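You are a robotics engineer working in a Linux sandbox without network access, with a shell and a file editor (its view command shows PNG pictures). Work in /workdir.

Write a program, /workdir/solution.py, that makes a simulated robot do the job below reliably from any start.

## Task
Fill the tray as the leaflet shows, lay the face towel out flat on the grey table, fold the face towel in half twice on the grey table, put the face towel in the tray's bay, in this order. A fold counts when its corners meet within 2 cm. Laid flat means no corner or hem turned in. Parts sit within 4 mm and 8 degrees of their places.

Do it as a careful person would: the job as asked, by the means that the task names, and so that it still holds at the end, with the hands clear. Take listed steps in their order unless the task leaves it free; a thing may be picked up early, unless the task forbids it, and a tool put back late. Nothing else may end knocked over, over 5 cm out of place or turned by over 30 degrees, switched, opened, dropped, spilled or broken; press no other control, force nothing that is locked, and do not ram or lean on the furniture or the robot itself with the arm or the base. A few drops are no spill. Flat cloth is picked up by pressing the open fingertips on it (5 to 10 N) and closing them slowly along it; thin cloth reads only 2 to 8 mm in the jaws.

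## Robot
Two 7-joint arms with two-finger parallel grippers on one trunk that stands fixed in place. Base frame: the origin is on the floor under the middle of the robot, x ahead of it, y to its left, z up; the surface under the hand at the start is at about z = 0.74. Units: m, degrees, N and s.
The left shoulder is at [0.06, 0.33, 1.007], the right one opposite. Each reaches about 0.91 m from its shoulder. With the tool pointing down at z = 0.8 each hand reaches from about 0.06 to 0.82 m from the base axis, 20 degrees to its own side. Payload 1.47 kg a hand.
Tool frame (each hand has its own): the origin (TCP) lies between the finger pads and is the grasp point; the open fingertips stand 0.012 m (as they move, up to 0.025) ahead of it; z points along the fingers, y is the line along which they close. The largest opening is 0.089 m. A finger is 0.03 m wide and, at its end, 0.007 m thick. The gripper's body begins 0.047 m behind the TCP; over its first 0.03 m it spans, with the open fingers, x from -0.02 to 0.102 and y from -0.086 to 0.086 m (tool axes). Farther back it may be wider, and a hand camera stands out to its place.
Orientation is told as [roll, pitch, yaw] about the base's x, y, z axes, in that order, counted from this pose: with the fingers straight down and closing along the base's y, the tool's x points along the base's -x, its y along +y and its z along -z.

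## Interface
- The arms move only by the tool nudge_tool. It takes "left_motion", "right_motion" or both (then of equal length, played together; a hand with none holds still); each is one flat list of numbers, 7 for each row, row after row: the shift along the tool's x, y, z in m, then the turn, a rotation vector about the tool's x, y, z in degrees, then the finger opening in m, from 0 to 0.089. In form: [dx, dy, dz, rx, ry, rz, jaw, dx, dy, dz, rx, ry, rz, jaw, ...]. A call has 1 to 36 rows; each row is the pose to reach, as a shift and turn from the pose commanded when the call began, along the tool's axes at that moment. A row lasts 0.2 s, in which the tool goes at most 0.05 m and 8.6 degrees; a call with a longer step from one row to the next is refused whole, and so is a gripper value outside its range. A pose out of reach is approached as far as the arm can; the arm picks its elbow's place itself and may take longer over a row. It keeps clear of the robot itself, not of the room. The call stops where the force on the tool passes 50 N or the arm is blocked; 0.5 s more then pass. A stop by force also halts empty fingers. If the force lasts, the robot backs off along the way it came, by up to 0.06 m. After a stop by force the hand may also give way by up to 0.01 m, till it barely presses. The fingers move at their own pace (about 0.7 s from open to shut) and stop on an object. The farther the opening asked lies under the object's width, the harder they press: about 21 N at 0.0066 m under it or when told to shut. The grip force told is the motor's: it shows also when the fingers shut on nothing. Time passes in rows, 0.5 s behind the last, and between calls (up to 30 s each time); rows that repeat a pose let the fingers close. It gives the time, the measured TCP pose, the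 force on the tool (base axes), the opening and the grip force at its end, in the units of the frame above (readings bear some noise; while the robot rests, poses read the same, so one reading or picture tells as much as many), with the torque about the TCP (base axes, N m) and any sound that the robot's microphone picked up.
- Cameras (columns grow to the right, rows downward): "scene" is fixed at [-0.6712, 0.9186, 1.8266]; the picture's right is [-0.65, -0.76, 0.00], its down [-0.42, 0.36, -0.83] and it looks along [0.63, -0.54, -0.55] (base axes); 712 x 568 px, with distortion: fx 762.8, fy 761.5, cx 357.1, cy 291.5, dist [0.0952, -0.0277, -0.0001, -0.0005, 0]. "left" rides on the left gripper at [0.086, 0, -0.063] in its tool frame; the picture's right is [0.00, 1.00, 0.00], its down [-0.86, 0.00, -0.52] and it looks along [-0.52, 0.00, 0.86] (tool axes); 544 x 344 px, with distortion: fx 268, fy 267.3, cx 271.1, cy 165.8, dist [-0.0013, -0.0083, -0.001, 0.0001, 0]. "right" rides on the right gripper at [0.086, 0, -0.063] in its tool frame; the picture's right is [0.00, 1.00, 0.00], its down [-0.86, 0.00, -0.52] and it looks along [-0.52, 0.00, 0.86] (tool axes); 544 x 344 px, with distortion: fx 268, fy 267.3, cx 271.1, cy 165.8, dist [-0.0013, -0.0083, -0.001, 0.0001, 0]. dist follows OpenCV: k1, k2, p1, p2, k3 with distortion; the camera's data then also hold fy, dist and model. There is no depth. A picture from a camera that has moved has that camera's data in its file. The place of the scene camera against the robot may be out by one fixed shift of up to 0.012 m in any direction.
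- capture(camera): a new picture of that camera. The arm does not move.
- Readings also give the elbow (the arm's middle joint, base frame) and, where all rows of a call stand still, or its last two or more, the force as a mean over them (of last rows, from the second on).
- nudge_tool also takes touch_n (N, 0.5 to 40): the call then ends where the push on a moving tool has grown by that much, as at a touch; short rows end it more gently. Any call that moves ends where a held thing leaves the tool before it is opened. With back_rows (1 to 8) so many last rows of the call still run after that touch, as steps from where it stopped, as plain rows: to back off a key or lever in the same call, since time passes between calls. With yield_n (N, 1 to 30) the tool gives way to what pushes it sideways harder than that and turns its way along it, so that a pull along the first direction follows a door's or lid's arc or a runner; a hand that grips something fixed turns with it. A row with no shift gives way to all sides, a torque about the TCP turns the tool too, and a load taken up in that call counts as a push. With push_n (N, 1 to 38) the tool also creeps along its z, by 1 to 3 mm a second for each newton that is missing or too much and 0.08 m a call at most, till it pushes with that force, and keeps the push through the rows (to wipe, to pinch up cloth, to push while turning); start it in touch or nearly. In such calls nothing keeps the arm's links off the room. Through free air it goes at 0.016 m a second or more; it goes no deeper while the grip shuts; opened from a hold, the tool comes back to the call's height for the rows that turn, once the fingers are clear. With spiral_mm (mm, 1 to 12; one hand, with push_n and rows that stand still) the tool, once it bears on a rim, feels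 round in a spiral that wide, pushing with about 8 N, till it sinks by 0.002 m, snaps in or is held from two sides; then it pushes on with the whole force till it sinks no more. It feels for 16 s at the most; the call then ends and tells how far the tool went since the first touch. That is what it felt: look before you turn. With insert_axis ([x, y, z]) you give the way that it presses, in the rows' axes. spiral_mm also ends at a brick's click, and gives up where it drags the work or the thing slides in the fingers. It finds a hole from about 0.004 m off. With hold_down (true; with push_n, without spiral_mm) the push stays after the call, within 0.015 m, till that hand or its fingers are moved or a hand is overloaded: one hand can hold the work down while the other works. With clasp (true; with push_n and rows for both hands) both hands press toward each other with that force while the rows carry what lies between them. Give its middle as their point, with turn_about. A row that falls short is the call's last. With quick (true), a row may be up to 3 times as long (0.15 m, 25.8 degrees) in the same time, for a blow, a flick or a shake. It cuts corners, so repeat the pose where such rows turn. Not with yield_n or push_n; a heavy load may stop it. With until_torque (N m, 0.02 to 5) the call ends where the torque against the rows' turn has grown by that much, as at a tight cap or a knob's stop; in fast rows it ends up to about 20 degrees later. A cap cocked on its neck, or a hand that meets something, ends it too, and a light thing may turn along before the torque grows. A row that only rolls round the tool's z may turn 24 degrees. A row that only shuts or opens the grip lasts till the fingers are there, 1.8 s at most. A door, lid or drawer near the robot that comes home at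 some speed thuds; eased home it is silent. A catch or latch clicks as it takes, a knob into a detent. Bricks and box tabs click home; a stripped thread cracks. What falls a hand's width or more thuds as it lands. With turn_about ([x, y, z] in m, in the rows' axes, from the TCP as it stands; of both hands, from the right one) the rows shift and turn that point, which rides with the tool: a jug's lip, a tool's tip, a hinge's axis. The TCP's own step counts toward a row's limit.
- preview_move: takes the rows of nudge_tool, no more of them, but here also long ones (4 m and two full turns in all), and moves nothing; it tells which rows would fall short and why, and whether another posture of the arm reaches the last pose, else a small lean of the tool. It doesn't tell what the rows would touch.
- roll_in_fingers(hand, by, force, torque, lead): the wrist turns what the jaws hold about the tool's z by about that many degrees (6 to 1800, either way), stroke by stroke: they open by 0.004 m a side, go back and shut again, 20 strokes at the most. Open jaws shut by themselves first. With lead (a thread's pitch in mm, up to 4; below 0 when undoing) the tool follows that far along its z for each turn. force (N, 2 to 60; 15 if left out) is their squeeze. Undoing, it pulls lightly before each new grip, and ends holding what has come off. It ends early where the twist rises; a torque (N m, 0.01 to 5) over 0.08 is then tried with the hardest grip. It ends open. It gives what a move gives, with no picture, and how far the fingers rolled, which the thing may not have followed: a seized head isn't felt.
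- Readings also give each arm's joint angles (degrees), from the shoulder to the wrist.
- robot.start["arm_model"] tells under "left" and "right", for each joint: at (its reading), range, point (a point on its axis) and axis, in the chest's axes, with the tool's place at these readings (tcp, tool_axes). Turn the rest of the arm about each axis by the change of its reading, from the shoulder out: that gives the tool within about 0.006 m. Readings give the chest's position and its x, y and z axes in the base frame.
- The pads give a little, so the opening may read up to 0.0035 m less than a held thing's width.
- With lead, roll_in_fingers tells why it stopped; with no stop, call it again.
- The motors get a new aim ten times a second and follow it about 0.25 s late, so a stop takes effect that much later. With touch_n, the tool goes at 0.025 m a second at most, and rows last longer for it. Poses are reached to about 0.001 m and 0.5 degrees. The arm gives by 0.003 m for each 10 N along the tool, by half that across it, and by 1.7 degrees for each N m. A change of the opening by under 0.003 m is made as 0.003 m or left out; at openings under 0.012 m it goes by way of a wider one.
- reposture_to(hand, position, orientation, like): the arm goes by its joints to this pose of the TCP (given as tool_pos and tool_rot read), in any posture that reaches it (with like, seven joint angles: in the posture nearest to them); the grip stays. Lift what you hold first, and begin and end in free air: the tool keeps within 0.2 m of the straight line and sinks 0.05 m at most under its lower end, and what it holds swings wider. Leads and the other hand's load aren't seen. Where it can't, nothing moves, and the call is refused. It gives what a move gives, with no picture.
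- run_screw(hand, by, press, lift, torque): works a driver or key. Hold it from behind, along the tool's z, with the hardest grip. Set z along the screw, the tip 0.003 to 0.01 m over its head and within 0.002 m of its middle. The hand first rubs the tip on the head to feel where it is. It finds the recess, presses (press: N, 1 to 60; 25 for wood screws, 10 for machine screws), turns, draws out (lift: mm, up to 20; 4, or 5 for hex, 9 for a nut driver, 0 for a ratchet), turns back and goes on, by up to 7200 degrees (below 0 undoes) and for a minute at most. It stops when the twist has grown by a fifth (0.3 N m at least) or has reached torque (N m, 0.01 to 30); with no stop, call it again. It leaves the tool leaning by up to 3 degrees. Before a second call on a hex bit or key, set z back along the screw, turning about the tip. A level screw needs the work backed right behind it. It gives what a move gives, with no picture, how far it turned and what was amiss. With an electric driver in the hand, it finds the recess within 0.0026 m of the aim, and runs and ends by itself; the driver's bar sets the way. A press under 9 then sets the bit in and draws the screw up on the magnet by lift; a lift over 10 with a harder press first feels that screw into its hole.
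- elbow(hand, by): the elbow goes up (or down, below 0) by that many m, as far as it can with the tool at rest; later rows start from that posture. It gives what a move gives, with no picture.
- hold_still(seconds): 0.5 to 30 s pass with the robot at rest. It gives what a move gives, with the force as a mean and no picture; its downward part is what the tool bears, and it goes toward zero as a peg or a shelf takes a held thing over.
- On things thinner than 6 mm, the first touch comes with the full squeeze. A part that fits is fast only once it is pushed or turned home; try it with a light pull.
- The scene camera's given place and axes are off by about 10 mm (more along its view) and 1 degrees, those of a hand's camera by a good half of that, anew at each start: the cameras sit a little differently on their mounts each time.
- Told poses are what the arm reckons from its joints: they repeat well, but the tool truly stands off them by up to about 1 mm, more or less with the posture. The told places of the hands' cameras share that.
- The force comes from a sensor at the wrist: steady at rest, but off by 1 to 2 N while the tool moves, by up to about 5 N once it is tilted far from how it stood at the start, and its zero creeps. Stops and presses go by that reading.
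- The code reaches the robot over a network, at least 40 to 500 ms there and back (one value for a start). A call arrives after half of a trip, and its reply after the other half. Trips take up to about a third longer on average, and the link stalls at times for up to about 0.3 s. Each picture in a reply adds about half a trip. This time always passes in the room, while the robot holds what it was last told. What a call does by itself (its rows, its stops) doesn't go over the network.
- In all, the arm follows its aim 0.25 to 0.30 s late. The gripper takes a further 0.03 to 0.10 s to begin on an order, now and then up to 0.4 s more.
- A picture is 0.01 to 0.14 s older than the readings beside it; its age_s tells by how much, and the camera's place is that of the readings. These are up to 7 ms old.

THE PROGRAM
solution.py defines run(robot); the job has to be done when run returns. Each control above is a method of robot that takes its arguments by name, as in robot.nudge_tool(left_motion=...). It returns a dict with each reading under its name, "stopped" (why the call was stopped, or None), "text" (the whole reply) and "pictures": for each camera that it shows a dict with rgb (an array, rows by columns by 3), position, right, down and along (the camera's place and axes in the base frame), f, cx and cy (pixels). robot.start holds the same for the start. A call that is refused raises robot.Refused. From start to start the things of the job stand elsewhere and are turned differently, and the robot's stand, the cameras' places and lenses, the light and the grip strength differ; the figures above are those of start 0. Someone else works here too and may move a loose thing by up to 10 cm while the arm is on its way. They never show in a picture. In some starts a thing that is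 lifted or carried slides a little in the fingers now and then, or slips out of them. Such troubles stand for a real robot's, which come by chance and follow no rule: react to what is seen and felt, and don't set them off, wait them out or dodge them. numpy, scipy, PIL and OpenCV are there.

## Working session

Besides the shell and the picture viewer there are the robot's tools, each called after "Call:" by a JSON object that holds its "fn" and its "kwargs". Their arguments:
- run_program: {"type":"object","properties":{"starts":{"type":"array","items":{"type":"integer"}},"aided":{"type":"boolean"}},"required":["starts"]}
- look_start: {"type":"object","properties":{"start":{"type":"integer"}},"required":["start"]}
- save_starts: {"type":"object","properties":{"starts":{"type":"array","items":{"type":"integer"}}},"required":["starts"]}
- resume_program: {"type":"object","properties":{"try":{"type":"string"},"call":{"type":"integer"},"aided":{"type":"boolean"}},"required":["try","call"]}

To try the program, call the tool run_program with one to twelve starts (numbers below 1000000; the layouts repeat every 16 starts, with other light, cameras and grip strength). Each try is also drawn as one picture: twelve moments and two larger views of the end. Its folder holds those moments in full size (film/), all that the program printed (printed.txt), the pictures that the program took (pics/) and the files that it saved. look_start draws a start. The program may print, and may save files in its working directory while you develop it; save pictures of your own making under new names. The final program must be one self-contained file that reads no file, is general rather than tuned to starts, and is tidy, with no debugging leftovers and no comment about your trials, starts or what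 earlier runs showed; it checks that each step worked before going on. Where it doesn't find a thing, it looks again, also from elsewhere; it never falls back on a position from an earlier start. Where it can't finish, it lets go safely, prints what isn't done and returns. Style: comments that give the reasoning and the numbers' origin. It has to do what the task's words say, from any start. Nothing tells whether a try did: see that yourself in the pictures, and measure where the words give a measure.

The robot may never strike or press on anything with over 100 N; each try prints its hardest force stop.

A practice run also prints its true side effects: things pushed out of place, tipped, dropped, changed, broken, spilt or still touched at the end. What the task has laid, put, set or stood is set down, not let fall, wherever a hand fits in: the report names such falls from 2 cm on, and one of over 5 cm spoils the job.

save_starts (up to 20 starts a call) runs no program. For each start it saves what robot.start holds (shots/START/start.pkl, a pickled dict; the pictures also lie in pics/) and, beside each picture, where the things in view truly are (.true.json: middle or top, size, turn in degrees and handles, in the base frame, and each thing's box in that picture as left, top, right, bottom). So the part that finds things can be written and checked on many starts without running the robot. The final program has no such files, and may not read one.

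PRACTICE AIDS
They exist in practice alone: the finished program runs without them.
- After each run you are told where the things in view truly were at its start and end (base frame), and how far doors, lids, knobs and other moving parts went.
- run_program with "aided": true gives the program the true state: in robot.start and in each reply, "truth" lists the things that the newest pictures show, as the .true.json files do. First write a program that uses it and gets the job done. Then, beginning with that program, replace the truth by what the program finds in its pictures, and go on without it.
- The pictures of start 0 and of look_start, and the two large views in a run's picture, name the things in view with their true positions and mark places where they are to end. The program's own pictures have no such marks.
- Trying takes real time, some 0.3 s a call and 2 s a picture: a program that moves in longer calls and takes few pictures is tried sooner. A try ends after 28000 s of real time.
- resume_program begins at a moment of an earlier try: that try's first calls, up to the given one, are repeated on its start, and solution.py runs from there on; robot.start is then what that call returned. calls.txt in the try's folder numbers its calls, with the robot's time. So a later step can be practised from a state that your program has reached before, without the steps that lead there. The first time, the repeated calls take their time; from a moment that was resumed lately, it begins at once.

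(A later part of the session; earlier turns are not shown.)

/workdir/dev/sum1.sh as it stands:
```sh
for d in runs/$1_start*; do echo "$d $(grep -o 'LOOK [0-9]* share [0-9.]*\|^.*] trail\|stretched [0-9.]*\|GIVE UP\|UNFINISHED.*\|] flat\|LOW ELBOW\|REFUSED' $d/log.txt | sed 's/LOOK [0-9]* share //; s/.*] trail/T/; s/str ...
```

Call:
{"fn": "run_program", "kwargs": {"starts": [608,638,646,671,674,692,705,725,743,761,780,794], "aided": true}}

```text
start 608: the program ran to its end; ended at 506 s after 177 calls; force stops 0; side effects: none; picture: runs/044_start608/film.png
truly, at the start (base frame, m): small soap dish middle [0.271, -0.368, 0.751], turned 2.0 degrees; bath foam bottle middle [0.435, -0.279, 0.782], turned 3.0 degrees; lip balm stick middle [0.355, -0.342, 0.771], turned -43.0 degrees; body oil bottle middle [0.233, -0.275, 0.776], turned 54.0 degrees; foot soak jar middle [0.532, -0.431, 0.766], turned -95.0 degrees; round guest soap middle [0.541, -0.295, 0.751], turned -22.0 degrees; face towel middle [0.396, 0.225, 0.757], its own corners [[0.352, 0.264, 0.743], [0.299, 0.169, 0.743], [0.554, 0.208, 0.743], [0.37, 0.334, 0.751]], 40% lying open; grey table top [0.57, 0.109, 0.74], turned 90.0 degrees; tray's bay top [0.361, -0.117, 0.746], turned 90.0 degrees; guest tray middle [0.395, -0.117, 0.751], turned -90.0 degrees; leaflet middle [0.727, 0.175, 0.873], turned -86.0 degrees
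truly, at the end (base frame, m): bath foam bottle middle [0.435, -0.279, 0.782], turned 3.0 degrees; lip balm stick middle [0.355, -0.342, 0.771], turned -43.0 degrees; foot soak jar middle [0.532, -0.431, 0.766], turned -95.0 degrees; round guest soap middle [0.541, -0.295, 0.751], turned -22.0 degrees; face towel middle [0.383, 0.382, 0.743], its own corners [[0.529, 0.234, 0.743], [0.24, 0.237, 0.755], [0.234, 0.525, 0.746], [0.529, 0.532, 0.743]], 100% lying open; grey table top [0.57, 0.109, 0.74], turned 90.0 degrees; tray's bay top [0.361, -0.117, 0.746], turned 90.0 degrees; guest tray middle [0.395, -0.117, 0.751], turned -90.0 degrees

start 638: the program ran to its end; ended at 511 s after 198 calls; force stops 0; side effects: none; picture: runs/044_start638/film.png
truly, at the start (base frame, m): small soap dish middle [0.513, -0.412, 0.751], turned 6.0 degrees; bath foam bottle middle [0.419, -0.378, 0.782], turned -71.0 degrees; lip balm stick middle [0.78, -0.339, 0.771], turned -55.0 degrees; body oil bottle middle [0.438, -0.324, 0.776], turned 159.0 degrees; foot soak jar middle [0.412, -0.434, 0.766], turned -180.0 degrees; round guest soap middle [0.663, -0.281, 0.751], turned 115.0 degrees; face towel middle [0.491, 0.204, 0.76], its own corners [[0.464, 0.231, 0.743], [0.383, 0.168, 0.743], [0.622, 0.105, 0.743], [0.488, 0.297, 0.754]], 42% lying open; grey table top [0.62, 0.059, 0.74], turned 90.0 degrees; tray's bay top [0.411, -0.167, 0.746], turned 90.0 degrees; guest tray middle [0.445, -0.166, 0.751], turned -90.0 degrees; leaflet middle [0.75, 0.045, 0.873], turned -92.0 degrees
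truly, at the end (base frame, m): lip balm stick middle [0.78, -0.339, 0.771], turned -55.0 degrees; round guest soap middle [0.663, -0.281, 0.751], turned 115.0 degrees; face towel middle [0.438, 0.322, 0.743], its own corners [[0.582, 0.168, 0.743], [0.585, 0.467, 0.743], [0.291, 0.471, 0.743], [0.293, 0.183, 0.756]], 99% lying open; grey table top [0.62, 0.059, 0.74], turned 90.0 degrees; guest tray middle [0.445, -0.167, 0.751], turned -90.0 degrees

start 646: the program ran to its end; ended at 538 s after 198 calls; force stops 0; side effects: none; picture: runs/044_start646/film.png
truly, at the start (base frame, m): small soap dish middle [0.75, -0.361, 0.751], turned -162.0 degrees; bath foam bottle middle [0.88, -0.253, 0.782], turned 1.0 degrees; lip balm stick middle [0.53, -0.309, 0.771], turned -5.0 degrees; body oil bottle middle [0.587, -0.323, 0.776], turned -175.0 degrees; foot soak jar middle [0.646, -0.356, 0.766], turned 121.0 degrees; round guest soap middle [0.709, -0.251, 0.751], turned 60.0 degrees; face towel middle [0.633, 0.264, 0.757], its own corners [[0.599, 0.331, 0.743], [0.51, 0.251, 0.743], [0.748, 0.189, 0.743], [0.751, 0.354, 0.745]], 41% lying open; grey table top [0.77, 0.159, 0.74], turned 90.0 degrees; tray's bay top [0.561, -0.066, 0.746], turned 90.0 degrees; guest tray middle [0.595, -0.066, 0.751], turned -90.0 degrees
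truly, at the end (base frame, m): small soap dish middle [0.75, -0.361, 0.751], turned -162.0 degrees; bath foam bottle middle [0.88, -0.253, 0.782], turned 1.0 degrees; lip balm stick middle [0.53, -0.309, 0.771], turned -5.0 degrees; body oil bottle middle [0.587, -0.323, 0.776], turned -175.0 degrees; foot soak jar middle [0.646, -0.356, 0.766], turned 121.0 degrees; round guest soap middle [0.709, -0.251, 0.751], turned 60.0 degrees; face towel middle [0.557, -0.07, 0.758], its own corners [[0.628, -0.013, 0.774], [0.615, 0.008, 0.749], [0.626, 0.009, 0.752], [0.631, -0.001, 0.764]], 27% lying open; grey table top [0.77, 0.159, 0.74], turned 90.0 degrees; tray's bay top [0.561, -0.066, 0.746], turned 90.0 degrees; guest tray middle [0.595, -0.066, 0.751], turned -90.0 degrees; leaflet middle [0.9, 0.139, 0.873], turned -89.0 degrees

start 671: the program ran to its end; ended at 372 s after 139 calls; force stops 0; side effects: none; picture: runs/044_start671/film.png
truly, at the start (base frame, m): small soap dish middle [0.478, -0.232, 0.751], turned -169.0 degrees; bath foam bottle middle [0.737, -0.329, 0.782], turned 107.0 degrees; lip balm stick middle [0.7, -0.274, 0.771], turned -161.0 degrees; body oil bottle middle [0.734, -0.127, 0.776], turned 38.0 degrees; foot soak jar middle [0.697, -0.428, 0.766], turned -167.0 degrees; round guest soap middle [0.54, -0.308, 0.751], turned -91.0 degrees; face towel middle [0.601, 0.304, 0.758], its own corners [[0.56, 0.377, 0.743], [0.485, 0.288, 0.743], [0.735, 0.198, 0.743], [0.623, 0.429, 0.744]], 42% lying open; grey table top [0.72, 0.159, 0.74], turned 90.0 degrees; tray's bay top [0.511, -0.066, 0.746], turned 90.0 degrees; ball roller middle [0.52, -1.005, 0.758], turned -90.0 degrees; guest tray middle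 [0.545, -0.066, 0.751], turned -90.0 degrees
truly, at the end (base frame, m): small soap dish middle [0.478, -0.232, 0.751], turned -169.0 degrees; bath foam bottle middle [0.737, -0.329, 0.782], turned 107.0 degrees; lip balm stick middle [0.7, -0.274, 0.771], turned -161.0 degrees; body oil bottle middle [0.734, -0.127, 0.776], turned 38.0 degrees; foot soak jar middle [0.697, -0.428, 0.766], turned -167.0 degrees; round guest soap middle [0.54, -0.308, 0.751], turned -91.0 degrees; face towel middle [0.535, 0.291, 0.747], its own corners [[0.714, 0.321, 0.743], [0.51, 0.485, 0.749], [0.502, 0.358, 0.767], [0.548, 0.082, 0.758]], 76% lying open; grey table top [0.72, 0.159, 0.74], turned 90.0 degrees; tray's bay top [0.511, -0.066, 0.746], turned 90.0 degrees; guest tray middle [0.545, -0.066, 0.751], turned -90.0 degrees; leaflet middle [0.914, 0.1, 0.873], turned -100.0 degrees

start 674: the program ran to its end; ended at 367 s after 138 calls; force stops 0; side effects: none; picture: runs/044_start674/film.png
truly, at the start (base frame, m): small soap dish middle [0.514, -0.401, 0.751], turned 129.0 degrees; bath foam bottle middle [0.452, -0.537, 0.782], turned -12.0 degrees; lip balm stick middle [0.512, -0.47, 0.771], turned 152.0 degrees; body oil bottle middle [0.387, -0.453, 0.776], turned 102.0 degrees; foot soak jar middle [0.742, -0.279, 0.766], turned -107.0 degrees; round guest soap middle [0.381, -0.379, 0.751], turned -74.0 degrees; face towel middle [0.498, 0.092, 0.761], its own corners [[0.476, 0.124, 0.743], [0.392, 0.055, 0.743], [0.601, -0.023, 0.743], [0.494, 0.173, 0.786]], 35% lying open; grey table top [0.67, 0.009, 0.74], turned 90.0 degrees; tray's bay top [0.461, -0.216, 0.746], turned 90.0 degrees; leaflet middle [0.803, 0.013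, 0.873], turned -96.0 degrees; guest tray middle [0.495, -0.216, 0.751], turned -90.0 degrees
truly, at the end (base frame, m): small soap dish middle [0.514, -0.401, 0.751], turned 129.0 degrees; bath foam bottle middle [0.452, -0.537, 0.782], turned -12.0 degrees; lip balm stick middle [0.512, -0.47, 0.771], turned 152.0 degrees; body oil bottle middle [0.387, -0.453, 0.776], turned 102.0 degrees; foot soak jar middle [0.742, -0.279, 0.766], turned -107.0 degrees; round guest soap middle [0.381, -0.379, 0.751], turned -74.0 degrees; face towel middle [0.509, 0.13, 0.744], its own corners [[0.706, 0.115, 0.743], [0.519, 0.335, 0.745], [0.358, 0.165, 0.743], [0.491, -0.082, 0.743]], 95% lying open; grey table top [0.67, 0.009, 0.74], turned 90.0 degrees; tray's bay top [0.461, -0.216, 0.746], turned 90.0 degrees; guest tray middle [0.495, -0.216, 0.751], turned -90.0 degrees; leaflet middle [0.803, 0.013, 0.873], turned -96.0 degrees

start 692: the program ran to its end; ended at 487 s after 176 calls; force stops 0; side effects: none; picture: runs/044_start692/film.png
truly, at the start (base frame, m): small soap dish middle [0.347, -0.463, 0.751], turned -158.0 degrees; bath foam bottle middle [0.471, -0.324, 0.782], turned 50.0 degrees; lip balm stick middle [0.635, -0.459, 0.771], turned -105.0 degrees; body oil bottle middle [0.744, -0.301, 0.776], turned 115.0 degrees; foot soak jar middle [0.396, -0.385, 0.766], turned -176.0 degrees; round guest soap middle [0.582, -0.417, 0.751], turned 75.0 degrees; face towel middle [0.489, 0.144, 0.758], its own corners [[0.453, 0.208, 0.743], [0.371, 0.123, 0.743], [0.61, 0.029, 0.743], [0.518, 0.266, 0.745]], 43% lying open; grey table top [0.62, 0.059, 0.74], turned 90.0 degrees; tray's bay top [0.411, -0.167, 0.746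], turned 90.0 degrees; guest tray middle [0.445, -0.166, 0.751], turned -90.0 degrees
truly, at the end (base frame, m): small soap dish middle [0.347, -0.463, 0.751], turned -158.0 degrees; bath foam bottle middle [0.471, -0.324, 0.782], turned 50.0 degrees; lip balm stick middle [0.635, -0.459, 0.771], turned -105.0 degrees; body oil bottle middle [0.744, -0.301, 0.776], turned 115.0 degrees; foot soak jar middle [0.396, -0.385, 0.766], turned -176.0 degrees; round guest soap middle [0.582, -0.417, 0.751], turned 75.0 degrees; face towel middle [0.398, -0.162, 0.758], its own corners [[0.459, -0.083, 0.749], [0.464, -0.083, 0.754], [0.457, -0.079, 0.763], [0.448, -0.093, 0.771]], 26% lying open; grey table top [0.62, 0.059, 0.74], turned 90.0 degrees; tray's bay top [0.411, -0.166, 0.746], turned 90.0 degrees; guest tray middle [0.445, -0.166, 0.751], turned -90.0 degrees; leaflet middle [0.783, 0.049, 0.873], turned -94.0 degrees

start 705: the program ran to its end; ended at 523 s after 213 calls; force stops 0; side effects: none; picture: runs/044_start705/film.png
truly, at the start (base frame, m): small soap dish middle [0.73, -0.233, 0.751], turned 152.0 degrees; bath foam bottle middle [0.642, -0.333, 0.782], turned -134.0 degrees; lip balm stick middle [0.431, -0.398, 0.771], turned -15.0 degrees; body oil bottle middle [0.346, -0.281, 0.776], turned -133.0 degrees; foot soak jar middle [0.454, -0.317, 0.766], turned -40.0 degrees; round guest soap middle [0.371, -0.397, 0.751], turned 55.0 degrees; face towel middle [0.505, 0.151, 0.761], its own corners [[0.489, 0.205, 0.743], [0.401, 0.146, 0.743], [0.629, 0.029, 0.753], [0.518, 0.242, 0.783]], 31% lying open; grey table top [0.62, 0.109, 0.74], turned 90.0 degrees; tray's bay top [0.411, -0.117, 0.746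], turned 90.0 degrees; guest tray middle [0.445, -0.116, 0.751], turned -90.0 degrees; leaflet middle [0.806, 0.139, 0.873], turned -97.0 degrees
truly, at the end (base frame, m): small soap dish middle [0.73, -0.233, 0.751], turned 152.0 degrees; bath foam bottle middle [0.642, -0.333, 0.782], turned -134.0 degrees; lip balm stick middle [0.431, -0.398, 0.771], turned -15.0 degrees; foot soak jar middle [0.454, -0.317, 0.766], turned -40.0 degrees; face towel middle [0.477, 0.29, 0.743], its own corners [[0.338, 0.13, 0.748], [0.32, 0.422, 0.743], [0.614, 0.449, 0.743], [0.633, 0.152, 0.743]], 100% lying open; grey table top [0.62, 0.109, 0.74], turned 90.0 degrees; tray's bay top [0.411, -0.117, 0.746], turned 90.0 degrees; guest tray middle [0.445, -0.116, 0.751], turned -90.0 degrees

start 725: the program ran to its end; ended at 506 s after 185 calls; force stops 0; side effects: none; picture: runs/044_start725/film.png
truly, at the start (base frame, m): small soap dish middle [0.572, -0.426, 0.751], turned 164.0 degrees; bath foam bottle middle [0.472, -0.332, 0.782], turned 48.0 degrees; lip balm stick middle [0.327, -0.393, 0.771], turned -20.0 degrees; body oil bottle middle [0.333, -0.324, 0.776], turned 46.0 degrees; foot soak jar middle [0.409, -0.408, 0.766], turned -118.0 degrees; round guest soap middle [0.687, -0.378, 0.751], turned -31.0 degrees; face towel middle [0.446, 0.145, 0.759], its own corners [[0.426, 0.199, 0.743], [0.335, 0.137, 0.743], [0.584, 0.068, 0.743], [0.45, 0.254, 0.752]], 40% lying open; grey table top [0.62, 0.059, 0.74], turned 90.0 degrees; tray's bay top [0.411, -0.167, 0.746], turned 90.0 degrees; guest tray middle [0.445, -0.166, 0.751], turned -90.0 degrees; leaflet middle [0.775, 0.016, 0.873], turned -78.0 degrees
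truly, at the end (base frame, m): small soap dish middle [0.572, -0.426, 0.751], turned 164.0 degrees; bath foam bottle middle [0.472, -0.332, 0.782], turned 48.0 degrees; lip balm stick middle [0.327, -0.393, 0.771], turned -20.0 degrees; body oil bottle middle [0.333, -0.324, 0.776], turned 46.0 degrees; foot soak jar middle [0.409, -0.408, 0.766], turned -118.0 degrees; round guest soap middle [0.687, -0.378, 0.751], turned -31.0 degrees; face towel middle [0.456, 0.246, 0.745], its own corners [[0.324, 0.398, 0.749], [0.603, 0.386, 0.743], [0.59, 0.093, 0.751], [0.32, 0.101, 0.746]], 94% lying open; grey table top [0.62, 0.059, 0.74], turned 90.0 degrees; tray's bay top [0.411, -0.166, 0.746], turned 90.0 degrees; guest tray middle [0.445, -0.166, 0.751], turned -90.0 degrees; leaflet middle [0.775, 0.016, 0.873], turned -78.0 degrees

start 743: the program ran to its end; ended at 517 s after 202 calls; force stops 0; side effects: none; picture: runs/044_start743/film.png
truly, at the start (base frame, m): small soap dish middle [0.424, -0.503, 0.751], turned -169.0 degrees; bath foam bottle middle [0.48, -0.323, 0.782], turned -130.0 degrees; lip balm stick middle [0.423, -0.39, 0.771], turned -169.0 degrees; body oil bottle middle [0.723, -0.313, 0.776], turned -108.0 degrees; foot soak jar middle [0.69, -0.395, 0.766], turned 2.0 degrees; round guest soap middle [0.596, -0.454, 0.751], turned 25.0 degrees; face towel middle [0.612, 0.215, 0.758], its own corners [[0.515, 0.24, 0.743], [0.516, 0.151, 0.743], [0.772, 0.202, 0.743], [0.574, 0.317, 0.748]], 38% lying open; grey table top [0.72, 0.059, 0.74], turned 90.0 degrees; tray's bay top [0.511, -0.166, 0.746], turned 90.0 degrees; guest tray middle [0.545, -0.166, 0.751], turned -90.0 degrees
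truly, at the end (base frame, m): small soap dish middle [0.424, -0.503, 0.751], turned -169.0 degrees; bath foam bottle middle [0.48, -0.323, 0.782], turned -130.0 degrees; lip balm stick middle [0.423, -0.39, 0.771], turned -169.0 degrees; body oil bottle middle [0.723, -0.313, 0.776], turned -108.0 degrees; foot soak jar middle [0.69, -0.395, 0.766], turned 2.0 degrees; round guest soap middle [0.596, -0.454, 0.751], turned 25.0 degrees; face towel middle [0.507, -0.161, 0.758], its own corners [[0.577, -0.09, 0.756], [0.582, -0.09, 0.764], [0.578, -0.098, 0.771], [0.576, -0.093, 0.749]], 26% lying open; grey table top [0.72, 0.059, 0.74], turned 90.0 degrees; tray's bay top [0.511, -0.166, 0.746], turned 90.0 degrees; guest tray middle [0.545, -0.166, 0.751], turned -90.0 degrees; leaflet middle [0.918, -0.001, 0.873], turned -81.0 degrees

start 761: the program ran to its end; ended at 461 s after 188 calls; force stops 0; side effects: none; picture: runs/044_start761/film.png
truly, at the start (base frame, m): small soap dish middle [0.433, -0.368, 0.751], turned -77.0 degrees; bath foam bottle middle [0.602, -0.513, 0.782], turned -50.0 degrees; lip balm stick middle [0.594, -0.439, 0.771], turned -164.0 degrees; body oil bottle middle [0.72, -0.326, 0.776], turned -107.0 degrees; foot soak jar middle [0.854, -0.282, 0.766], turned 84.0 degrees; round guest soap middle [0.81, -0.409, 0.751], turned -161.0 degrees; face towel middle [0.631, 0.222, 0.758], its own corners [[0.612, 0.272, 0.743], [0.517, 0.215, 0.743], [0.751, 0.135, 0.753], [0.672, 0.331, 0.747]], 38% lying open; grey table top [0.72, 0.059, 0.74], turned 90.0 degrees; tray's bay top [0.511, -0.166, 0.746], turned 90.0 degrees; guest tray middle [0.545, -0.166, 0.751], turned -90.0 degrees
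truly, at the end (base frame, m): small soap dish middle [0.433, -0.368, 0.751], turned -77.0 degrees; bath foam bottle middle [0.602, -0.513, 0.782], turned -50.0 degrees; lip balm stick middle [0.594, -0.439, 0.771], turned -164.0 degrees; body oil bottle middle [0.72, -0.326, 0.776], turned -107.0 degrees; foot soak jar middle [0.854, -0.282, 0.766], turned 84.0 degrees; round guest soap middle [0.81, -0.409, 0.751], turned -161.0 degrees; face towel middle [0.509, -0.16, 0.759], its own corners [[0.584, -0.09, 0.749], [0.569, -0.091, 0.749], [0.582, -0.1, 0.767], [0.588, -0.091, 0.753]], 26% lying open; grey table top [0.72, 0.059, 0.74], turned 90.0 degrees; tray's bay top [0.511, -0.166, 0.746], turned 90.0 degrees; guest tray middle [0.545, -0.166, 0.751], turned -90.0 degrees; leaflet middle [0.888, 0.007, 0.873], turned -73.0 degrees

start 780: the program ran to its end; ended at 585 s after 234 calls; force stops 0; side effects: none; picture: runs/044_start780/film.png
truly, at the start (base frame, m): small soap dish middle [0.449, -0.489, 0.751], turned -14.0 degrees; bath foam bottle middle [0.477, -0.58, 0.782], turned 180.0 degrees; lip balm stick middle [0.389, -0.558, 0.771], turned 37.0 degrees; body oil bottle middle [0.37, -0.476, 0.776], turned 45.0 degrees; foot soak jar middle [0.682, -0.385, 0.766], turned -78.0 degrees; round guest soap middle [0.62, -0.423, 0.751], turned 89.0 degrees; face towel middle [0.507, 0.048, 0.759], its own corners [[0.474, 0.109, 0.743], [0.386, 0.036, 0.743], [0.632, -0.03, 0.743], [0.571, 0.157, 0.745]], 38% lying open; grey table top [0.62, -0.041, 0.74], turned 90.0 degrees; tray's bay top [0.411, -0.267, 0.746], turned 90.0 degrees; guest tray middle [0.445, -0.266, 0.751], turned -90.0 degrees; leaflet middle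 [0.788, -0.074, 0.873], turned -81.0 degrees
truly, at the end (base frame, m): small soap dish middle [0.449, -0.489, 0.751], turned -14.0 degrees; bath foam bottle middle [0.477, -0.58, 0.782], turned 180.0 degrees; lip balm stick middle [0.389, -0.558, 0.771], turned 37.0 degrees; body oil bottle middle [0.37, -0.476, 0.776], turned 45.0 degrees; foot soak jar middle [0.682, -0.385, 0.766], turned -78.0 degrees; round guest soap middle [0.62, -0.423, 0.751], turned 89.0 degrees; face towel middle [0.408, -0.262, 0.759], its own corners [[0.479, -0.19, 0.753], [0.474, -0.191, 0.749], [0.477, -0.196, 0.768], [0.483, -0.189, 0.758]], 26% lying open; tray's bay top [0.411, -0.267, 0.746], turned 90.0 degrees; guest tray middle [0.445, -0.266, 0.751], turned -90.0 degrees; leaflet middle [0.788, -0.074, 0.873], turned -81.0 degrees

start 794: the program ran to its end; ended at 500 s after 207 calls; force stops 0; side effects: none; picture: runs/044_start794/film.png
truly, at the start (base frame, m): small soap dish middle [0.359, -0.419, 0.751], turned 118.0 degrees; bath foam bottle middle [0.689, -0.374, 0.782], turned -109.0 degrees; lip balm stick middle [0.521, -0.486, 0.771], turned -151.0 degrees; body oil bottle middle [0.319, -0.318, 0.776], turned 76.0 degrees; foot soak jar middle [0.669, -0.308, 0.766], turned 68.0 degrees; round guest soap middle [0.609, -0.394, 0.751], turned 16.0 degrees; face towel middle [0.495, 0.142, 0.759], its own corners [[0.488, 0.19, 0.743], [0.385, 0.145, 0.743], [0.615, 0.031, 0.743], [0.544, 0.236, 0.744]], 40% lying open; grey table top [0.62, 0.058, 0.74], turned 90.0 degrees; tray's bay top [0.411, -0.167, 0.746], turned 90.0 degrees; leaflet middle [0.786, 0.129, 0.873], turned -81.0 degrees; guest tray middle [0.445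, -0.167, 0.751], turned -90.0 degrees
truly, at the end (base frame, m): small soap dish middle [0.359, -0.419, 0.751], turned 118.0 degrees; bath foam bottle middle [0.689, -0.374, 0.782], turned -109.0 degrees; lip balm stick middle [0.521, -0.486, 0.771], turned -151.0 degrees; body oil bottle middle [0.319, -0.318, 0.776], turned 76.0 degrees; foot soak jar middle [0.669, -0.308, 0.766], turned 68.0 degrees; round guest soap middle [0.609, -0.394, 0.751], turned 16.0 degrees; face towel middle [0.434, 0.317, 0.743], its own corners [[0.572, 0.161, 0.743], [0.585, 0.458, 0.743], [0.292, 0.469, 0.743], [0.279, 0.183, 0.748]], 100% lying open; grey table top [0.62, 0.058, 0.74], turned 90.0 degrees; tray's bay top [0.411, -0.167, 0.746], turned 90.0 degrees; guest tray middle [0.445, -0.167, 0.751], turned -90.0 degrees
```

```bash
cd /workdir; ls; ls src dev; wc -l src/*.py; sh dev/sum1.sh 044 | head -150
```

```text
dev
pics
runs
shots
solution.py
src
start0
tmp
dev:
base.py
build.sh
col.py
crop.py
e1.py
e10.py
e11.py
e12.py
e2.py
e3.py
e4.py
e5.py
e6.py
e7.py
e8.py
e9.py
f1.py
fit_dims.py
g1.py
g2.py
g3.py
g4.py
g5.py
h1.py
h2.py
hooks.py
layouts.py
lib.py
load.py
looks.py
mock.py
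mont.py
mountain_fold.txt
old_fold.txt
ov.py
rolling.txt
src_029
src_039
st1.py
stagepics.py
sum1.sh
t.py
view.py

src:
10_geometry.py
20_view.py
30_robot.py
40_things.py
45_cloth.py
50_room.py
60_fill.py
70_towel.py
80_fold.py
  185 src/10_geometry.py
  121 src/20_view.py
  131 src/30_robot.py
  229 src/40_things.py
  137 src/45_cloth.py
  236 src/50_room.py
  201 src/60_fill.py
  282 src/70_towel.py
  152 src/80_fold.py
 1674 total
runs/044_start608 0.39 T 0.61 S0.419 0.46 S0.266 0.56 T 0.91 S0.255 1.00 S0.278 0.99 S0.284 0.99 S0.263 0.99 S0.279 UNFINISHED time cap  [177 506s
runs/044_start638 0.41 T 0.40 S0.271 0.98 S0.281 1.01 0.52 0.27 GIVE UP 0.25 T 0.41 GIVE UP 0.37 S0.34 0.78 S0.281 UNFINISHED time cap  [198 511s
runs/044_start646 0.41 T 0.43 S0.412 0.53 S0.281 0.89 S0.286 0.90 S0.273 0.91 S0.285 0.91 S0.28 1.00 0.51 0.27 0.28  [198 538s
runs/044_start671 0.40 T 0.35 S0.42 0.39 S0.275 0.99 0.52 0.26 0.27 GIVE UP  [132 352s
runs/044_start674 0.35 T 0.49 S0.301 0.96 S0.276 1.00 0.51 0.26 0.27 GIVE UP  [131 347s
runs/044_start692 0.42 T 0.34 S0.242 1.01 0.53 0.27 GIVE UP 0.71 S0.271 1.01 0.52 0.27 0.26  [176 487s
runs/044_start705 0.29 T 0.43 S0.278 1.00 0.52 0.27 GIVE UP 0.48 T GIVE UP 0.48 GIVE UP 0.53 S0.289 0.46 T 0.56 S0.29 UNFINISHED time cap  [213 523s
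runs/044_start725 0.38 T 0.40 S0.273 0.99 0.51 0.27 0.28 GIVE UP 0.73 T 0.49 S0.417 0.36 S0.287 0.84 S0.304 UNFINISHED time cap  [185 506s
runs/044_start743 0.37 T 0.51 S0.266 1.00 0.51 0.28 0.27 GIVE UP 0.62 T 0.82 S0.274 1.00 0.52 0.27  [202 516s
runs/044_start761 0.36 T 0.47 S0.418 0.55 S0.27 0.89 T 0.75 S0.309 0.71 S0.299 1.01 0.51 0.27  [188 461s
runs/044_start780 0.37 T 0.66 S0.276 1.00 0.52 0.26 GIVE UP 0.70 S0.42 0.55 T 0.46 S0.294 0.99 S0.297 1.01 0.51 0.26 0.27  [234 585s
runs/044_start794 0.39 T 0.44 S0.318 0.84 S0.295 1.01 0.51 0.27 0.28 GIVE UP 0.22 T 0.42 S0.278 0.51 S0.261 0.90 S0.265 UNFINISHED time cap  [207 500s
```

```bash
cd /workdir; cat src/10_geometry.py src/20_view.py src/30_robot.py
```

```text
from collections import namedtuple
from functools import cached_property

import cv2
import numpy as np
from scipy import ndimage
from scipy.optimize import least_squares
from scipy.spatial.transform import Rotation

# ---------------------------------------------------------------------------------------
# Geometry. Metres and degrees in the robot's base frame unless said otherwise.
# ---------------------------------------------------------------------------------------

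TABLE = 0.74                                  # height of the table top, from the job's data
UP = np.array([0.0, 0.0, 1.0])
HANDS = ("left", "right")
OTHER = {"left": "right", "right": "left"}
SHOULDER = {"left": np.array([0.06, 0.33, 1.007]), "right": np.array([0.06, -0.33, 1.007])}
FINGERS_DOWN = np.diag([-1.0, 1.0, -1.0])     # the tool's axes at roll = pitch = yaw = 0
OPEN = 0.089
CAMERA_AT = np.array([0.086, 0.0, -0.063])    # a hand's camera in its tool frame
CAMERA_PITCH = 31.3                           # its view against the fingers: asin(0.52)

# A hand's pose, told by the point midway between the fingertips: they touch things first.
Pose = namedtuple("Pose", "tip axes jaw")


class Unfinished(Exception):
    """A step cannot be done; the text says why."""


def best_of(options):
    """The option whose first entry, its score, is the highest."""
    return max(options, key=lambda option: option[0])


def unit(v):
    return np.asarray(v, float) / max(np.linalg.norm(v), 1e-12)


def level(v):
    """The horizontal part of a vector."""
    return np.array([v[0], v[1], 0.0])


def at_height(p, z):
    return np.array([p[0], p[1], z])


def span(v):
    """Horizontal length."""
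    return float(np.hypot(v[0], v[1]))


def heading(degrees):
    return np.array([np.cos(np.radians(degrees)), np.sin(np.radians(degrees)), 0.0])


def bearing(v):
    return float(np.degrees(np.arctan2(v[1], v[0])))


def wrap(degrees):
    return (degrees + 180.0) % 360.0 - 180.0


def turn(vector):
    """Rotation matrix of a rotation vector in degrees."""
    return Rotation.from_rotvec(vector, degrees=True).as_matrix()


def leaned(axes, by, toward):
    """The same tool axes with the fingers swung from straight down toward a bearing."""
    return turn(np.cross(heading(toward), UP) * by) @ axes


def facing(yaw, lean=0.0, toward=0.0):
    """Tool axes with the camera looking along the bearing yaw and the jaws closing across it."""
    return leaned(turn(UP * yaw) @ FINGERS_DOWN, lean, toward)


def yaw_and_swing(axes):
    """Splits tool axes into a yaw about the vertical and the swing (rotation vector) after it."""
    pivot = np.cross(-UP, axes[:, 2])
    swing = unit(pivot) * np.degrees(np.arctan2(np.linalg.norm(pivot), -axes[2, 2]))
    return bearing(turn(-swing) @ -axes[:, 0]), swing


def tip_lead(jaw):
    """How far the fingertips stand ahead of the TCP. They swing on 55 mm links, which gives
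    the stated 12 mm when open and 25 mm at most."""
    return np.sqrt(0.055 ** 2 - (jaw / 2 - 0.0086) ** 2) - 0.030


def tcp_of(pose):
    return pose.tip - pose.axes[:, 2] * tip_lead(pose.jaw)


def opened(pose, jaw):
    """The pose after the jaws alone have moved: the TCP stays, the fingertips swing."""
    return Pose(tcp_of(pose) + pose.axes[:, 2] * tip_lead(jaw), pose.axes, jaw)


def raised(pose, by):
    return pose._replace(tip=pose.tip + UP * by)


def at_least(pose, z):
    return raised(pose, max(0.0, z - pose.tip[2]))


def stretch_of(hand, pose):
    """From the shoulder to the wrist joint, which by the arm model lies 0.247 behind the TCP
    and 0.076 off the tool's axis."""
    along = pose.axes[:, 2]
    v = tcp_of(pose) - 0.247 * along - SHOULDER[hand]
    axial = v @ along
    return np.hypot(axial, np.linalg.norm(v - axial * along) - 0.076)


def in_reach(hand, pose):
    """The elbow allows a stretch of 0.12 to 0.649; near both ends the arm moves badly."""
    return 0.17 < stretch_of(hand, pose) < 0.632


def wrist_twist(hand, pose):
    """The yaw against the arm's own bearing, 0 to 360: the last joint ends near 0 and 360."""
    return (yaw_and_swing(pose.axes)[0] - bearing(pose.tip - SHOULDER[hand])) % 360.0


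def twist_ok(hand, pose, margin=25.0):
    return margin < wrist_twist(hand, pose) < 360.0 - margin


def reaching(hand, tip, axes, jaw):
    """The pose asked for, leaned from or toward the shoulder just as far as the reach needs."""
    tip = np.asarray(tip, float)
    way = -1 if stretch_of(hand, Pose(tip, axes, jaw)) < 0.4 else 1
    for lean in range(0, 66):
        pose = Pose(tip, leaned(axes, way * lean, bearing(tip - SHOULDER[hand])), jaw)
        if in_reach(hand, pose):
            break
    return pose


def drawn_in(hand, pose):
    """A pose on the way somewhere, shifted level toward the shoulder as far as the reach needs."""
    for _ in range(30):
        if stretch_of(hand, pose) < 0.632:
            break
        pose = pose._replace(tip=pose.tip + 0.005 * unit(level(SHOULDER[hand] - pose.tip)))
    return pose


def looking(hand, target, distance, yaw):
    """The pose that shows a target to a hand's camera from straight above, or else swung round
    the target toward or away from the shoulder as far as an easy reach needs."""
    target = np.asarray(target, float)
    axes = facing(yaw, CAMERA_PITCH, yaw + 180.0)
    offset = UP * distance + axes @ (UP * tip_lead(OPEN) - CAMERA_AT)
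    for by in sorted(range(-40, 61, 2), key=abs):
        swing = leaned(np.eye(3), by, bearing(target - SHOULDER[hand]))
        pose = Pose(target + swing @ offset, swing @ axes, OPEN)
        if 0.27 < stretch_of(hand, pose) < 0.62:
            break
    return pose


def hand_balls(pose):
    """Centres and radii of balls that cover a gripper, as the other hand's camera shows it:
    x, y in the tool's axes, distance behind the fingertips, radius."""
    pad, link = pose.jaw / 2 + 0.006, 0.05 + 0.3 * pose.jaw
    paired = [(x, pad, back, 0.007) for x in (-0.008, 0.008) for back in (0.007, 0.02, 0.033)]
    paired += [(0, pad + 0.002, 0.047, 0.013), (0, (pad + link) / 2, 0.062, 0.011),
               (0, link, 0.078, 0.011), (0, 0.028, 0.089, 0.028), (0, 0.02, 0.13, 0.036)]
    single = [(0, 0, 0.089, 0.028), (0, 0, 0.18, 0.046), (0, 0, 0.24, 0.06),     # palm, wrist
              (-0.04, 0, 0.12, 0.025), (0.06, 0, 0.125, 0.012), (0.095, 0, 0.097, 0.023)]
    balls = np.vstack([paired, np.array(paired) * [1, -1, 1, 1], single])
    return pose.tip + (balls[:, :3] * [1, 1, -1]) @ pose.axes.T, balls[:, 3]


def hands_gap(one, other):
    (centres, radii), (others, their_radii) = hand_balls(one), hand_balls(other)
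    return float((np.linalg.norm(centres[:, None] - others, axis=2) - radii[:, None] - their_radii).min())


# ---------------------------------------------------------------------------------------
# Pictures
# ---------------------------------------------------------------------------------------

# A tint is (ln red/green, ln blue/green) against the grey of the table, which takes out both
# shade and the camera's colour cast. Each stuff has a range of hues (the tint's angle, in
# degrees) and of strengths (its length), set round the tint that it shows in the pictures.
STUFF = {
    "wood": ((-74, -54), (0.25, 0.85)),       # (0.22, -0.45)
    "towel": ((42, 85), (0.17, 0.80)),        # (0.18, 0.35)
    "yellow": ((-92, -75), (0.50, 2.00)),     # (0.13, -0.76)
    "pink": ((-12, 28), (0.30, 1.20)),        # (0.52, 0.08)
    "orange": ((-64, -30), (0.72, 2.50)),     # (0.61, -0.77)
    "green": ((-160, -110), (0.35, 1.50)),    # (-0.48, -0.53)
    "blue": ((110, 150), (0.28, 1.20)),       # (-0.30, 0.35)
    "grey": ((-180, 180), (0.00, 0.13)),
}


def sample(image, pixels):
    """The image between its pixels; NaN outside it."""
    flat = np.asarray(pixels, np.float32).reshape(-1, 2)
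    values = ndimage.map_coordinates(image, flat.T[::-1], np.float32, order=1, cval=np.nan)
    return values.reshape(np.shape(pixels)[:-1])


class View:
    """One picture of a hand's camera. mount is that camera's error on its mount (a shift and
    a rotation vector in its own axes); it is shared, so older views gain from a calibration."""

    def __init__(self, picture, mount, pose):
        self.mount, self.pose = mount, pose
        self.told_place = np.asarray(picture["position"], float)
        told = np.column_stack([picture[k] for k in ("right", "down", "along")])
        self.told_axes = Rotation.from_matrix(told).as_matrix()
        self.focal = np.array([picture["f"], picture.get("fy", picture["f"])])
        self.centre = np.array([picture["cx"], picture["cy"]])
        self.dist = np.asarray(picture.get("dist", np.zeros(5)), float)

        # Exposure and cast change with each picture. The table is the commonest near-grey
        # in it; no cast is stronger than 0.16, and the 2 levels added calm the darkest pixels.
        rgb = np.asarray(picture["rgb"], np.float32) + 2.0
        few = rgb[::4, ::4].reshape(-1, 3)
        cast = np.log(few[:, ::2] / few[:, 1:2]) - [0.02, -0.06]
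        greys = few[(np.abs(cast).max(1) < 0.16) & (few[:, 1] > 50)]
        self.rgb = rgb / (np.median(greys, 0) if len(greys) > 200 else np.float32(120.0))
        smooth = cv2.GaussianBlur(self.rgb, (0, 0), 0.8)
        self.light, self.white = smooth.mean(2), smooth.min(2)
        self.warmth = smooth[..., 0] - smooth[..., 2]
        red, blue = (np.log(smooth[..., k] / smooth[..., 1]) for k in (0, 2))
        self.hue, self.strength = np.degrees(np.arctan2(blue, red)), np.hypot(red, blue)

        # The hand's own fingers: black, and reaching in from the picture's lower edge.
        dark = (self.light < 0.42) & (self.strength < 0.22)
        dark[:len(dark) // 2] = False
        parts = ndimage.label(ndimage.binary_opening(dark, iterations=2))[0]
        fingers = np.isin(parts, parts[-3]) & (parts > 0)
        self.hidden = ndimage.binary_dilation(ndimage.binary_fill_holes(fingers), iterations=4)

    def masked(self, image):
        return np.where(self.hidden, np.float32(np.nan), image.astype(np.float32))

    def shows(self, stuff):
        """1 where the picture has that stuff's colour, 0 where not, NaN behind the fingers."""
        (low, high), (weak, strong) = STUFF[stuff]
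        return self.masked((self.hue >= low) & (self.hue <= high) & (self.light > 0.12)
                           & (self.strength >= weak) & (self.strength <= strong))

    def frame(self, mount=None):
        mount = self.mount if mount is None else mount
        return self.told_place + self.told_axes @ mount[:3], self.told_axes @ turn(mount[3:])

    @property
    def place(self):
        return self.frame()[0]

    def project(self, points, mount=None):
        """Pixels of points (any shape, last axis xyz)."""
        place, axes = self.frame(mount)
        local = (np.asarray(points) - place) @ axes
        depth = np.maximum(local[..., 2], 1e-3)
        x, y = local[..., 0] / depth, local[..., 1] / depth
        k1, k2, p1, p2, k3 = self.dist
        r2 = np.minimum(x * x + y * y, 2.0)   # the lens model only holds inside the picture
        radial = 1 + r2 * (k1 + r2 * (k2 + r2 * k3))
        bent = [x * radial + 2 * p1 * x * y + p2 * (r2 + 2 * x * x),
                y * radial + 2 * p2 * x * y + p1 * (r2 + 2 * y * y)]
        return np.stack(bent, -1) * self.focal + self.centre

    def on_plane(self, pixels, z):
        """Where the rays of pixels meet the level plane at height z."""
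        pixels = np.asarray(pixels, float)
        ideal = cv2.undistortPoints(((pixels - self.centre) / self.focal).reshape(-1, 1, 2),
                                    np.eye(3), self.dist).reshape(-1, 2)
        place, axes = self.frame()
        rays = np.column_stack([ideal, np.ones(len(ideal))]) @ axes.T
        reach = (z - place[2]) / np.minimum(rays[:, 2], -1e-3)
        return (place + rays * reach[:, None]).reshape(pixels.shape[:-1] + (3,))

    def at(self, image, points):
        """The image's values where points appear in it."""
        return sample(image, self.project(points))

    def edges(self, image, points, outward, reach, least):
        """Looks up to reach pixels to both sides of a model's level edge for the steepest
        outward fall of the image, if it is at least that much a pixel. Gives which points
        have one, its pixel, and the edge's normal in the picture."""
        here = self.project(points)
        along = self.project(points + 1e-4 * np.cross(UP, outward)) - here
        normal = along[:, ::-1] * [1, -1] / np.linalg.norm(along, axis=1, keepdims=True)
        normal *= np.sign(np.sum(normal * (self.project(points + 1e-4 * outward) - here), 1))[:, None]
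        offsets = np.arange(-reach - 1, reach + 1.1, 0.5)
        profile = sample(self.masked(image), here[:, None] + normal[:, None] * offsets[:, None])
        fall = np.nan_to_num(profile[:, :-2] - profile[:, 2:])
        best = 1 + np.argmax(fall[:, 1:-1] * np.exp(-(offsets[2:-2] / reach) ** 2), 1)
        before, peak, after = (fall[np.arange(len(best)), best + k] for k in (-1, 0, 1))
        nudge = np.clip((after - before) / np.maximum(4 * peak - 2 * before - 2 * after, 1e-6), -1, 1)
        found = (peak > least) & np.isfinite(profile[:, np.abs(offsets) <= 4]).all(1)
        return found, here + normal * (offsets[best + 1] + 0.5 * nudge)[:, None], normal

# ---------------------------------------------------------------------------------------
# Moving
# ---------------------------------------------------------------------------------------

class Arms:
    """Moves the hands through absolute poses and keeps the newest readings."""

    def __init__(self, robot):
        self.robot = robot
        self.now = robot.start
        self.jaw = {hand: min(OPEN, self.now[hand + "_width"]) for hand in HANDS}
        self.shut = {hand: False for hand in HANDS}   # squeezing, whatever the poses' jaw says
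        self.mount = {hand: np.zeros(6) for hand in HANDS}

    def call(self, control, **arguments):
        reply = getattr(self.robot, control)(**arguments)
        if "left_tool_pos" in reply:
            self.now = reply
        return reply

    def width(self, hand):
        return self.now[hand + "_width"]

    def force(self, hand):
        return np.array(self.now.get(hand + "_mean force", self.now[hand + "_ft_force"]))

    def pose(self, hand):
        """The measured pose, with the opening last asked for."""
        turned = Rotation.from_euler("xyz", self.now[hand + "_tool_rot"], degrees=True)
        axes = turned.as_matrix() @ FINGERS_DOWN
        tip = self.now[hand + "_tool_pos"] + axes[:, 2] * tip_lead(self.jaw[hand])
        return Pose(tip, axes, self.jaw[hand])

    def look(self, hand):
        picture = self.call("capture", camera=hand)["pictures"][hand]
        return View(picture, self.mount[hand], self.pose(hand))

    def play(self, rows, **options):
        """Sends rows (hand: poses) as they are, as shifts and turns from the present pose."""
        for hand, poses in rows.items():
            here = self.pose(hand)
            flat = []
            for pose in poses:
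                flat += list(here.axes.T @ (tcp_of(pose) - tcp_of(here)))
                flat += list(Rotation.from_matrix(here.axes.T @ pose.axes).as_rotvec(degrees=True))
                flat.append(0.0 if self.shut[hand] else min(max(pose.jaw, 0.0), OPEN))
            options[hand + "_motion"] = [float(v) for v in flat]
        reply = self.call("nudge_tool", **options)
        for hand, poses in rows.items():
            self.jaw[hand] = poses[-1].jaw
        return reply

    def legs(self, hand, ways):
        """Each leg to the ways as (start, end, start yaw, end yaw). The yaws are counted on,
        so that the hand turns the way round that its last joint allows."""
        start = self.pose(hand)
        joint = self.now[hand + "_joint angles"][6] * (1 if hand == "left" else -1)
        rough = bearing(start.tip - SHOULDER[hand]) + 180.0 + joint
        yaw = rough + wrap(yaw_and_swing(start.axes)[0] - rough)
        for end in ways:
            goal = bearing(end.tip - SHOULDER[hand]) + wrist_twist(hand, end)
            if abs(wrap(goal - yaw)) < 20.0:
                goal = yaw + wrap(goal - yaw)
            yield start, end, yaw, goal
            start, yaw = end, goal

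    def rows(self, ways, step=0.04, twist=8.0):
        """Rows that take the hands together through their ways (hand: pose or list of poses)
        by at most step metres and twist degrees each."""
        ways = {hand: [w] if isinstance(w, Pose) else w for hand, w in ways.items()}
        rows = {hand: [] for hand in ways}
        for together in zip(*[self.legs(hand, w) for hand, w in ways.items()]):
            count = 1
            for start, end, yaw, goal in together:
                swing = np.linalg.norm(yaw_and_swing(end.axes)[1] - yaw_and_swing(start.axes)[1])
                angle = abs(goal - yaw) + swing
                length = max(np.linalg.norm(end.tip - start.tip),
                             np.linalg.norm(tcp_of(end) - tcp_of(start)))
                count = max(count, int(np.ceil(max(length / step, angle / twist) - 1e-6)))
            for hand, (start, end, yaw, goal) in zip(ways, together):
                first, last = yaw_and_swing(start.axes)[1], yaw_and_swing(end.axes)[1]
                for f in np.arange(1, count + 1) / count:
                    axes = turn(first + f * (last - first)) @ facing(yaw + f * (goal - yaw))
                    rows[hand].append(Pose(start.tip + f * (end.tip - start.tip), axes,
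                                           start.jaw + f * (end.jaw - start.jaw)))
        return rows

    def go(self, ways, step=0.04, twist=8.0, **options):
        """Moves the hands through their ways. Tells whether they got there unstopped."""
        rows = self.rows(ways, step, twist)
        total = len(next(iter(rows.values())))
        for part in np.array_split(np.arange(total), -(-total // 36)):   # 36 rows fit a call
            reply = self.play({hand: [r[i] for i in part] for hand, r in rows.items()}, **options)
            if reply["stopped"] or not all(self.near(h, r[part[-1]]) for h, r in rows.items()):
                return False
        return True

    def grip(self, hand, width):
        """Shuts the jaws on something about that wide. Tells whether they hold it."""
        self.shut[hand] = True
        self.play({hand: [opened(self.pose(hand), width)]})
        return self.holds(hand, width)

    def holds(self, hand, width):
        return -0.005 < self.width(hand) - width < 0.003   # the pads give by up to 3.5 mm

    def release(self, hand, jaw):
        self.shut[hand] = False
        self.play({hand: [opened(self.pose(hand), jaw)]})

    def wound(self, hand):
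        """Whether the upper arm has swung over backward. The first joint's range then ends
        just where the arm points ahead."""
        return abs(self.now[hand + "_joint angles"][0]) > 115

    def unwind(self, hand, pose):
        """Goes to a pose by the joints, into the plain posture: elbow up, nothing twisted."""
        angles = Rotation.from_matrix(pose.axes @ FINGERS_DOWN).as_euler("xyz", degrees=True)
        try:
            self.call("reposture_to", hand=hand, position=[float(v) for v in tcp_of(pose)],
                      orientation=[float(v) for v in angles],
                      like=[0.0, 20.0, 0.0, 110.0, 0.0, 80.0, 0.0])
        except self.robot.Refused:
            pass

    def near(self, hand, pose, within=0.012, degrees=3.0):
        here = self.pose(hand)
        angle = np.degrees(Rotation.from_matrix(here.axes.T @ pose.axes).magnitude())
        return np.linalg.norm(here.tip - pose.tip) < within and angle < degrees
```

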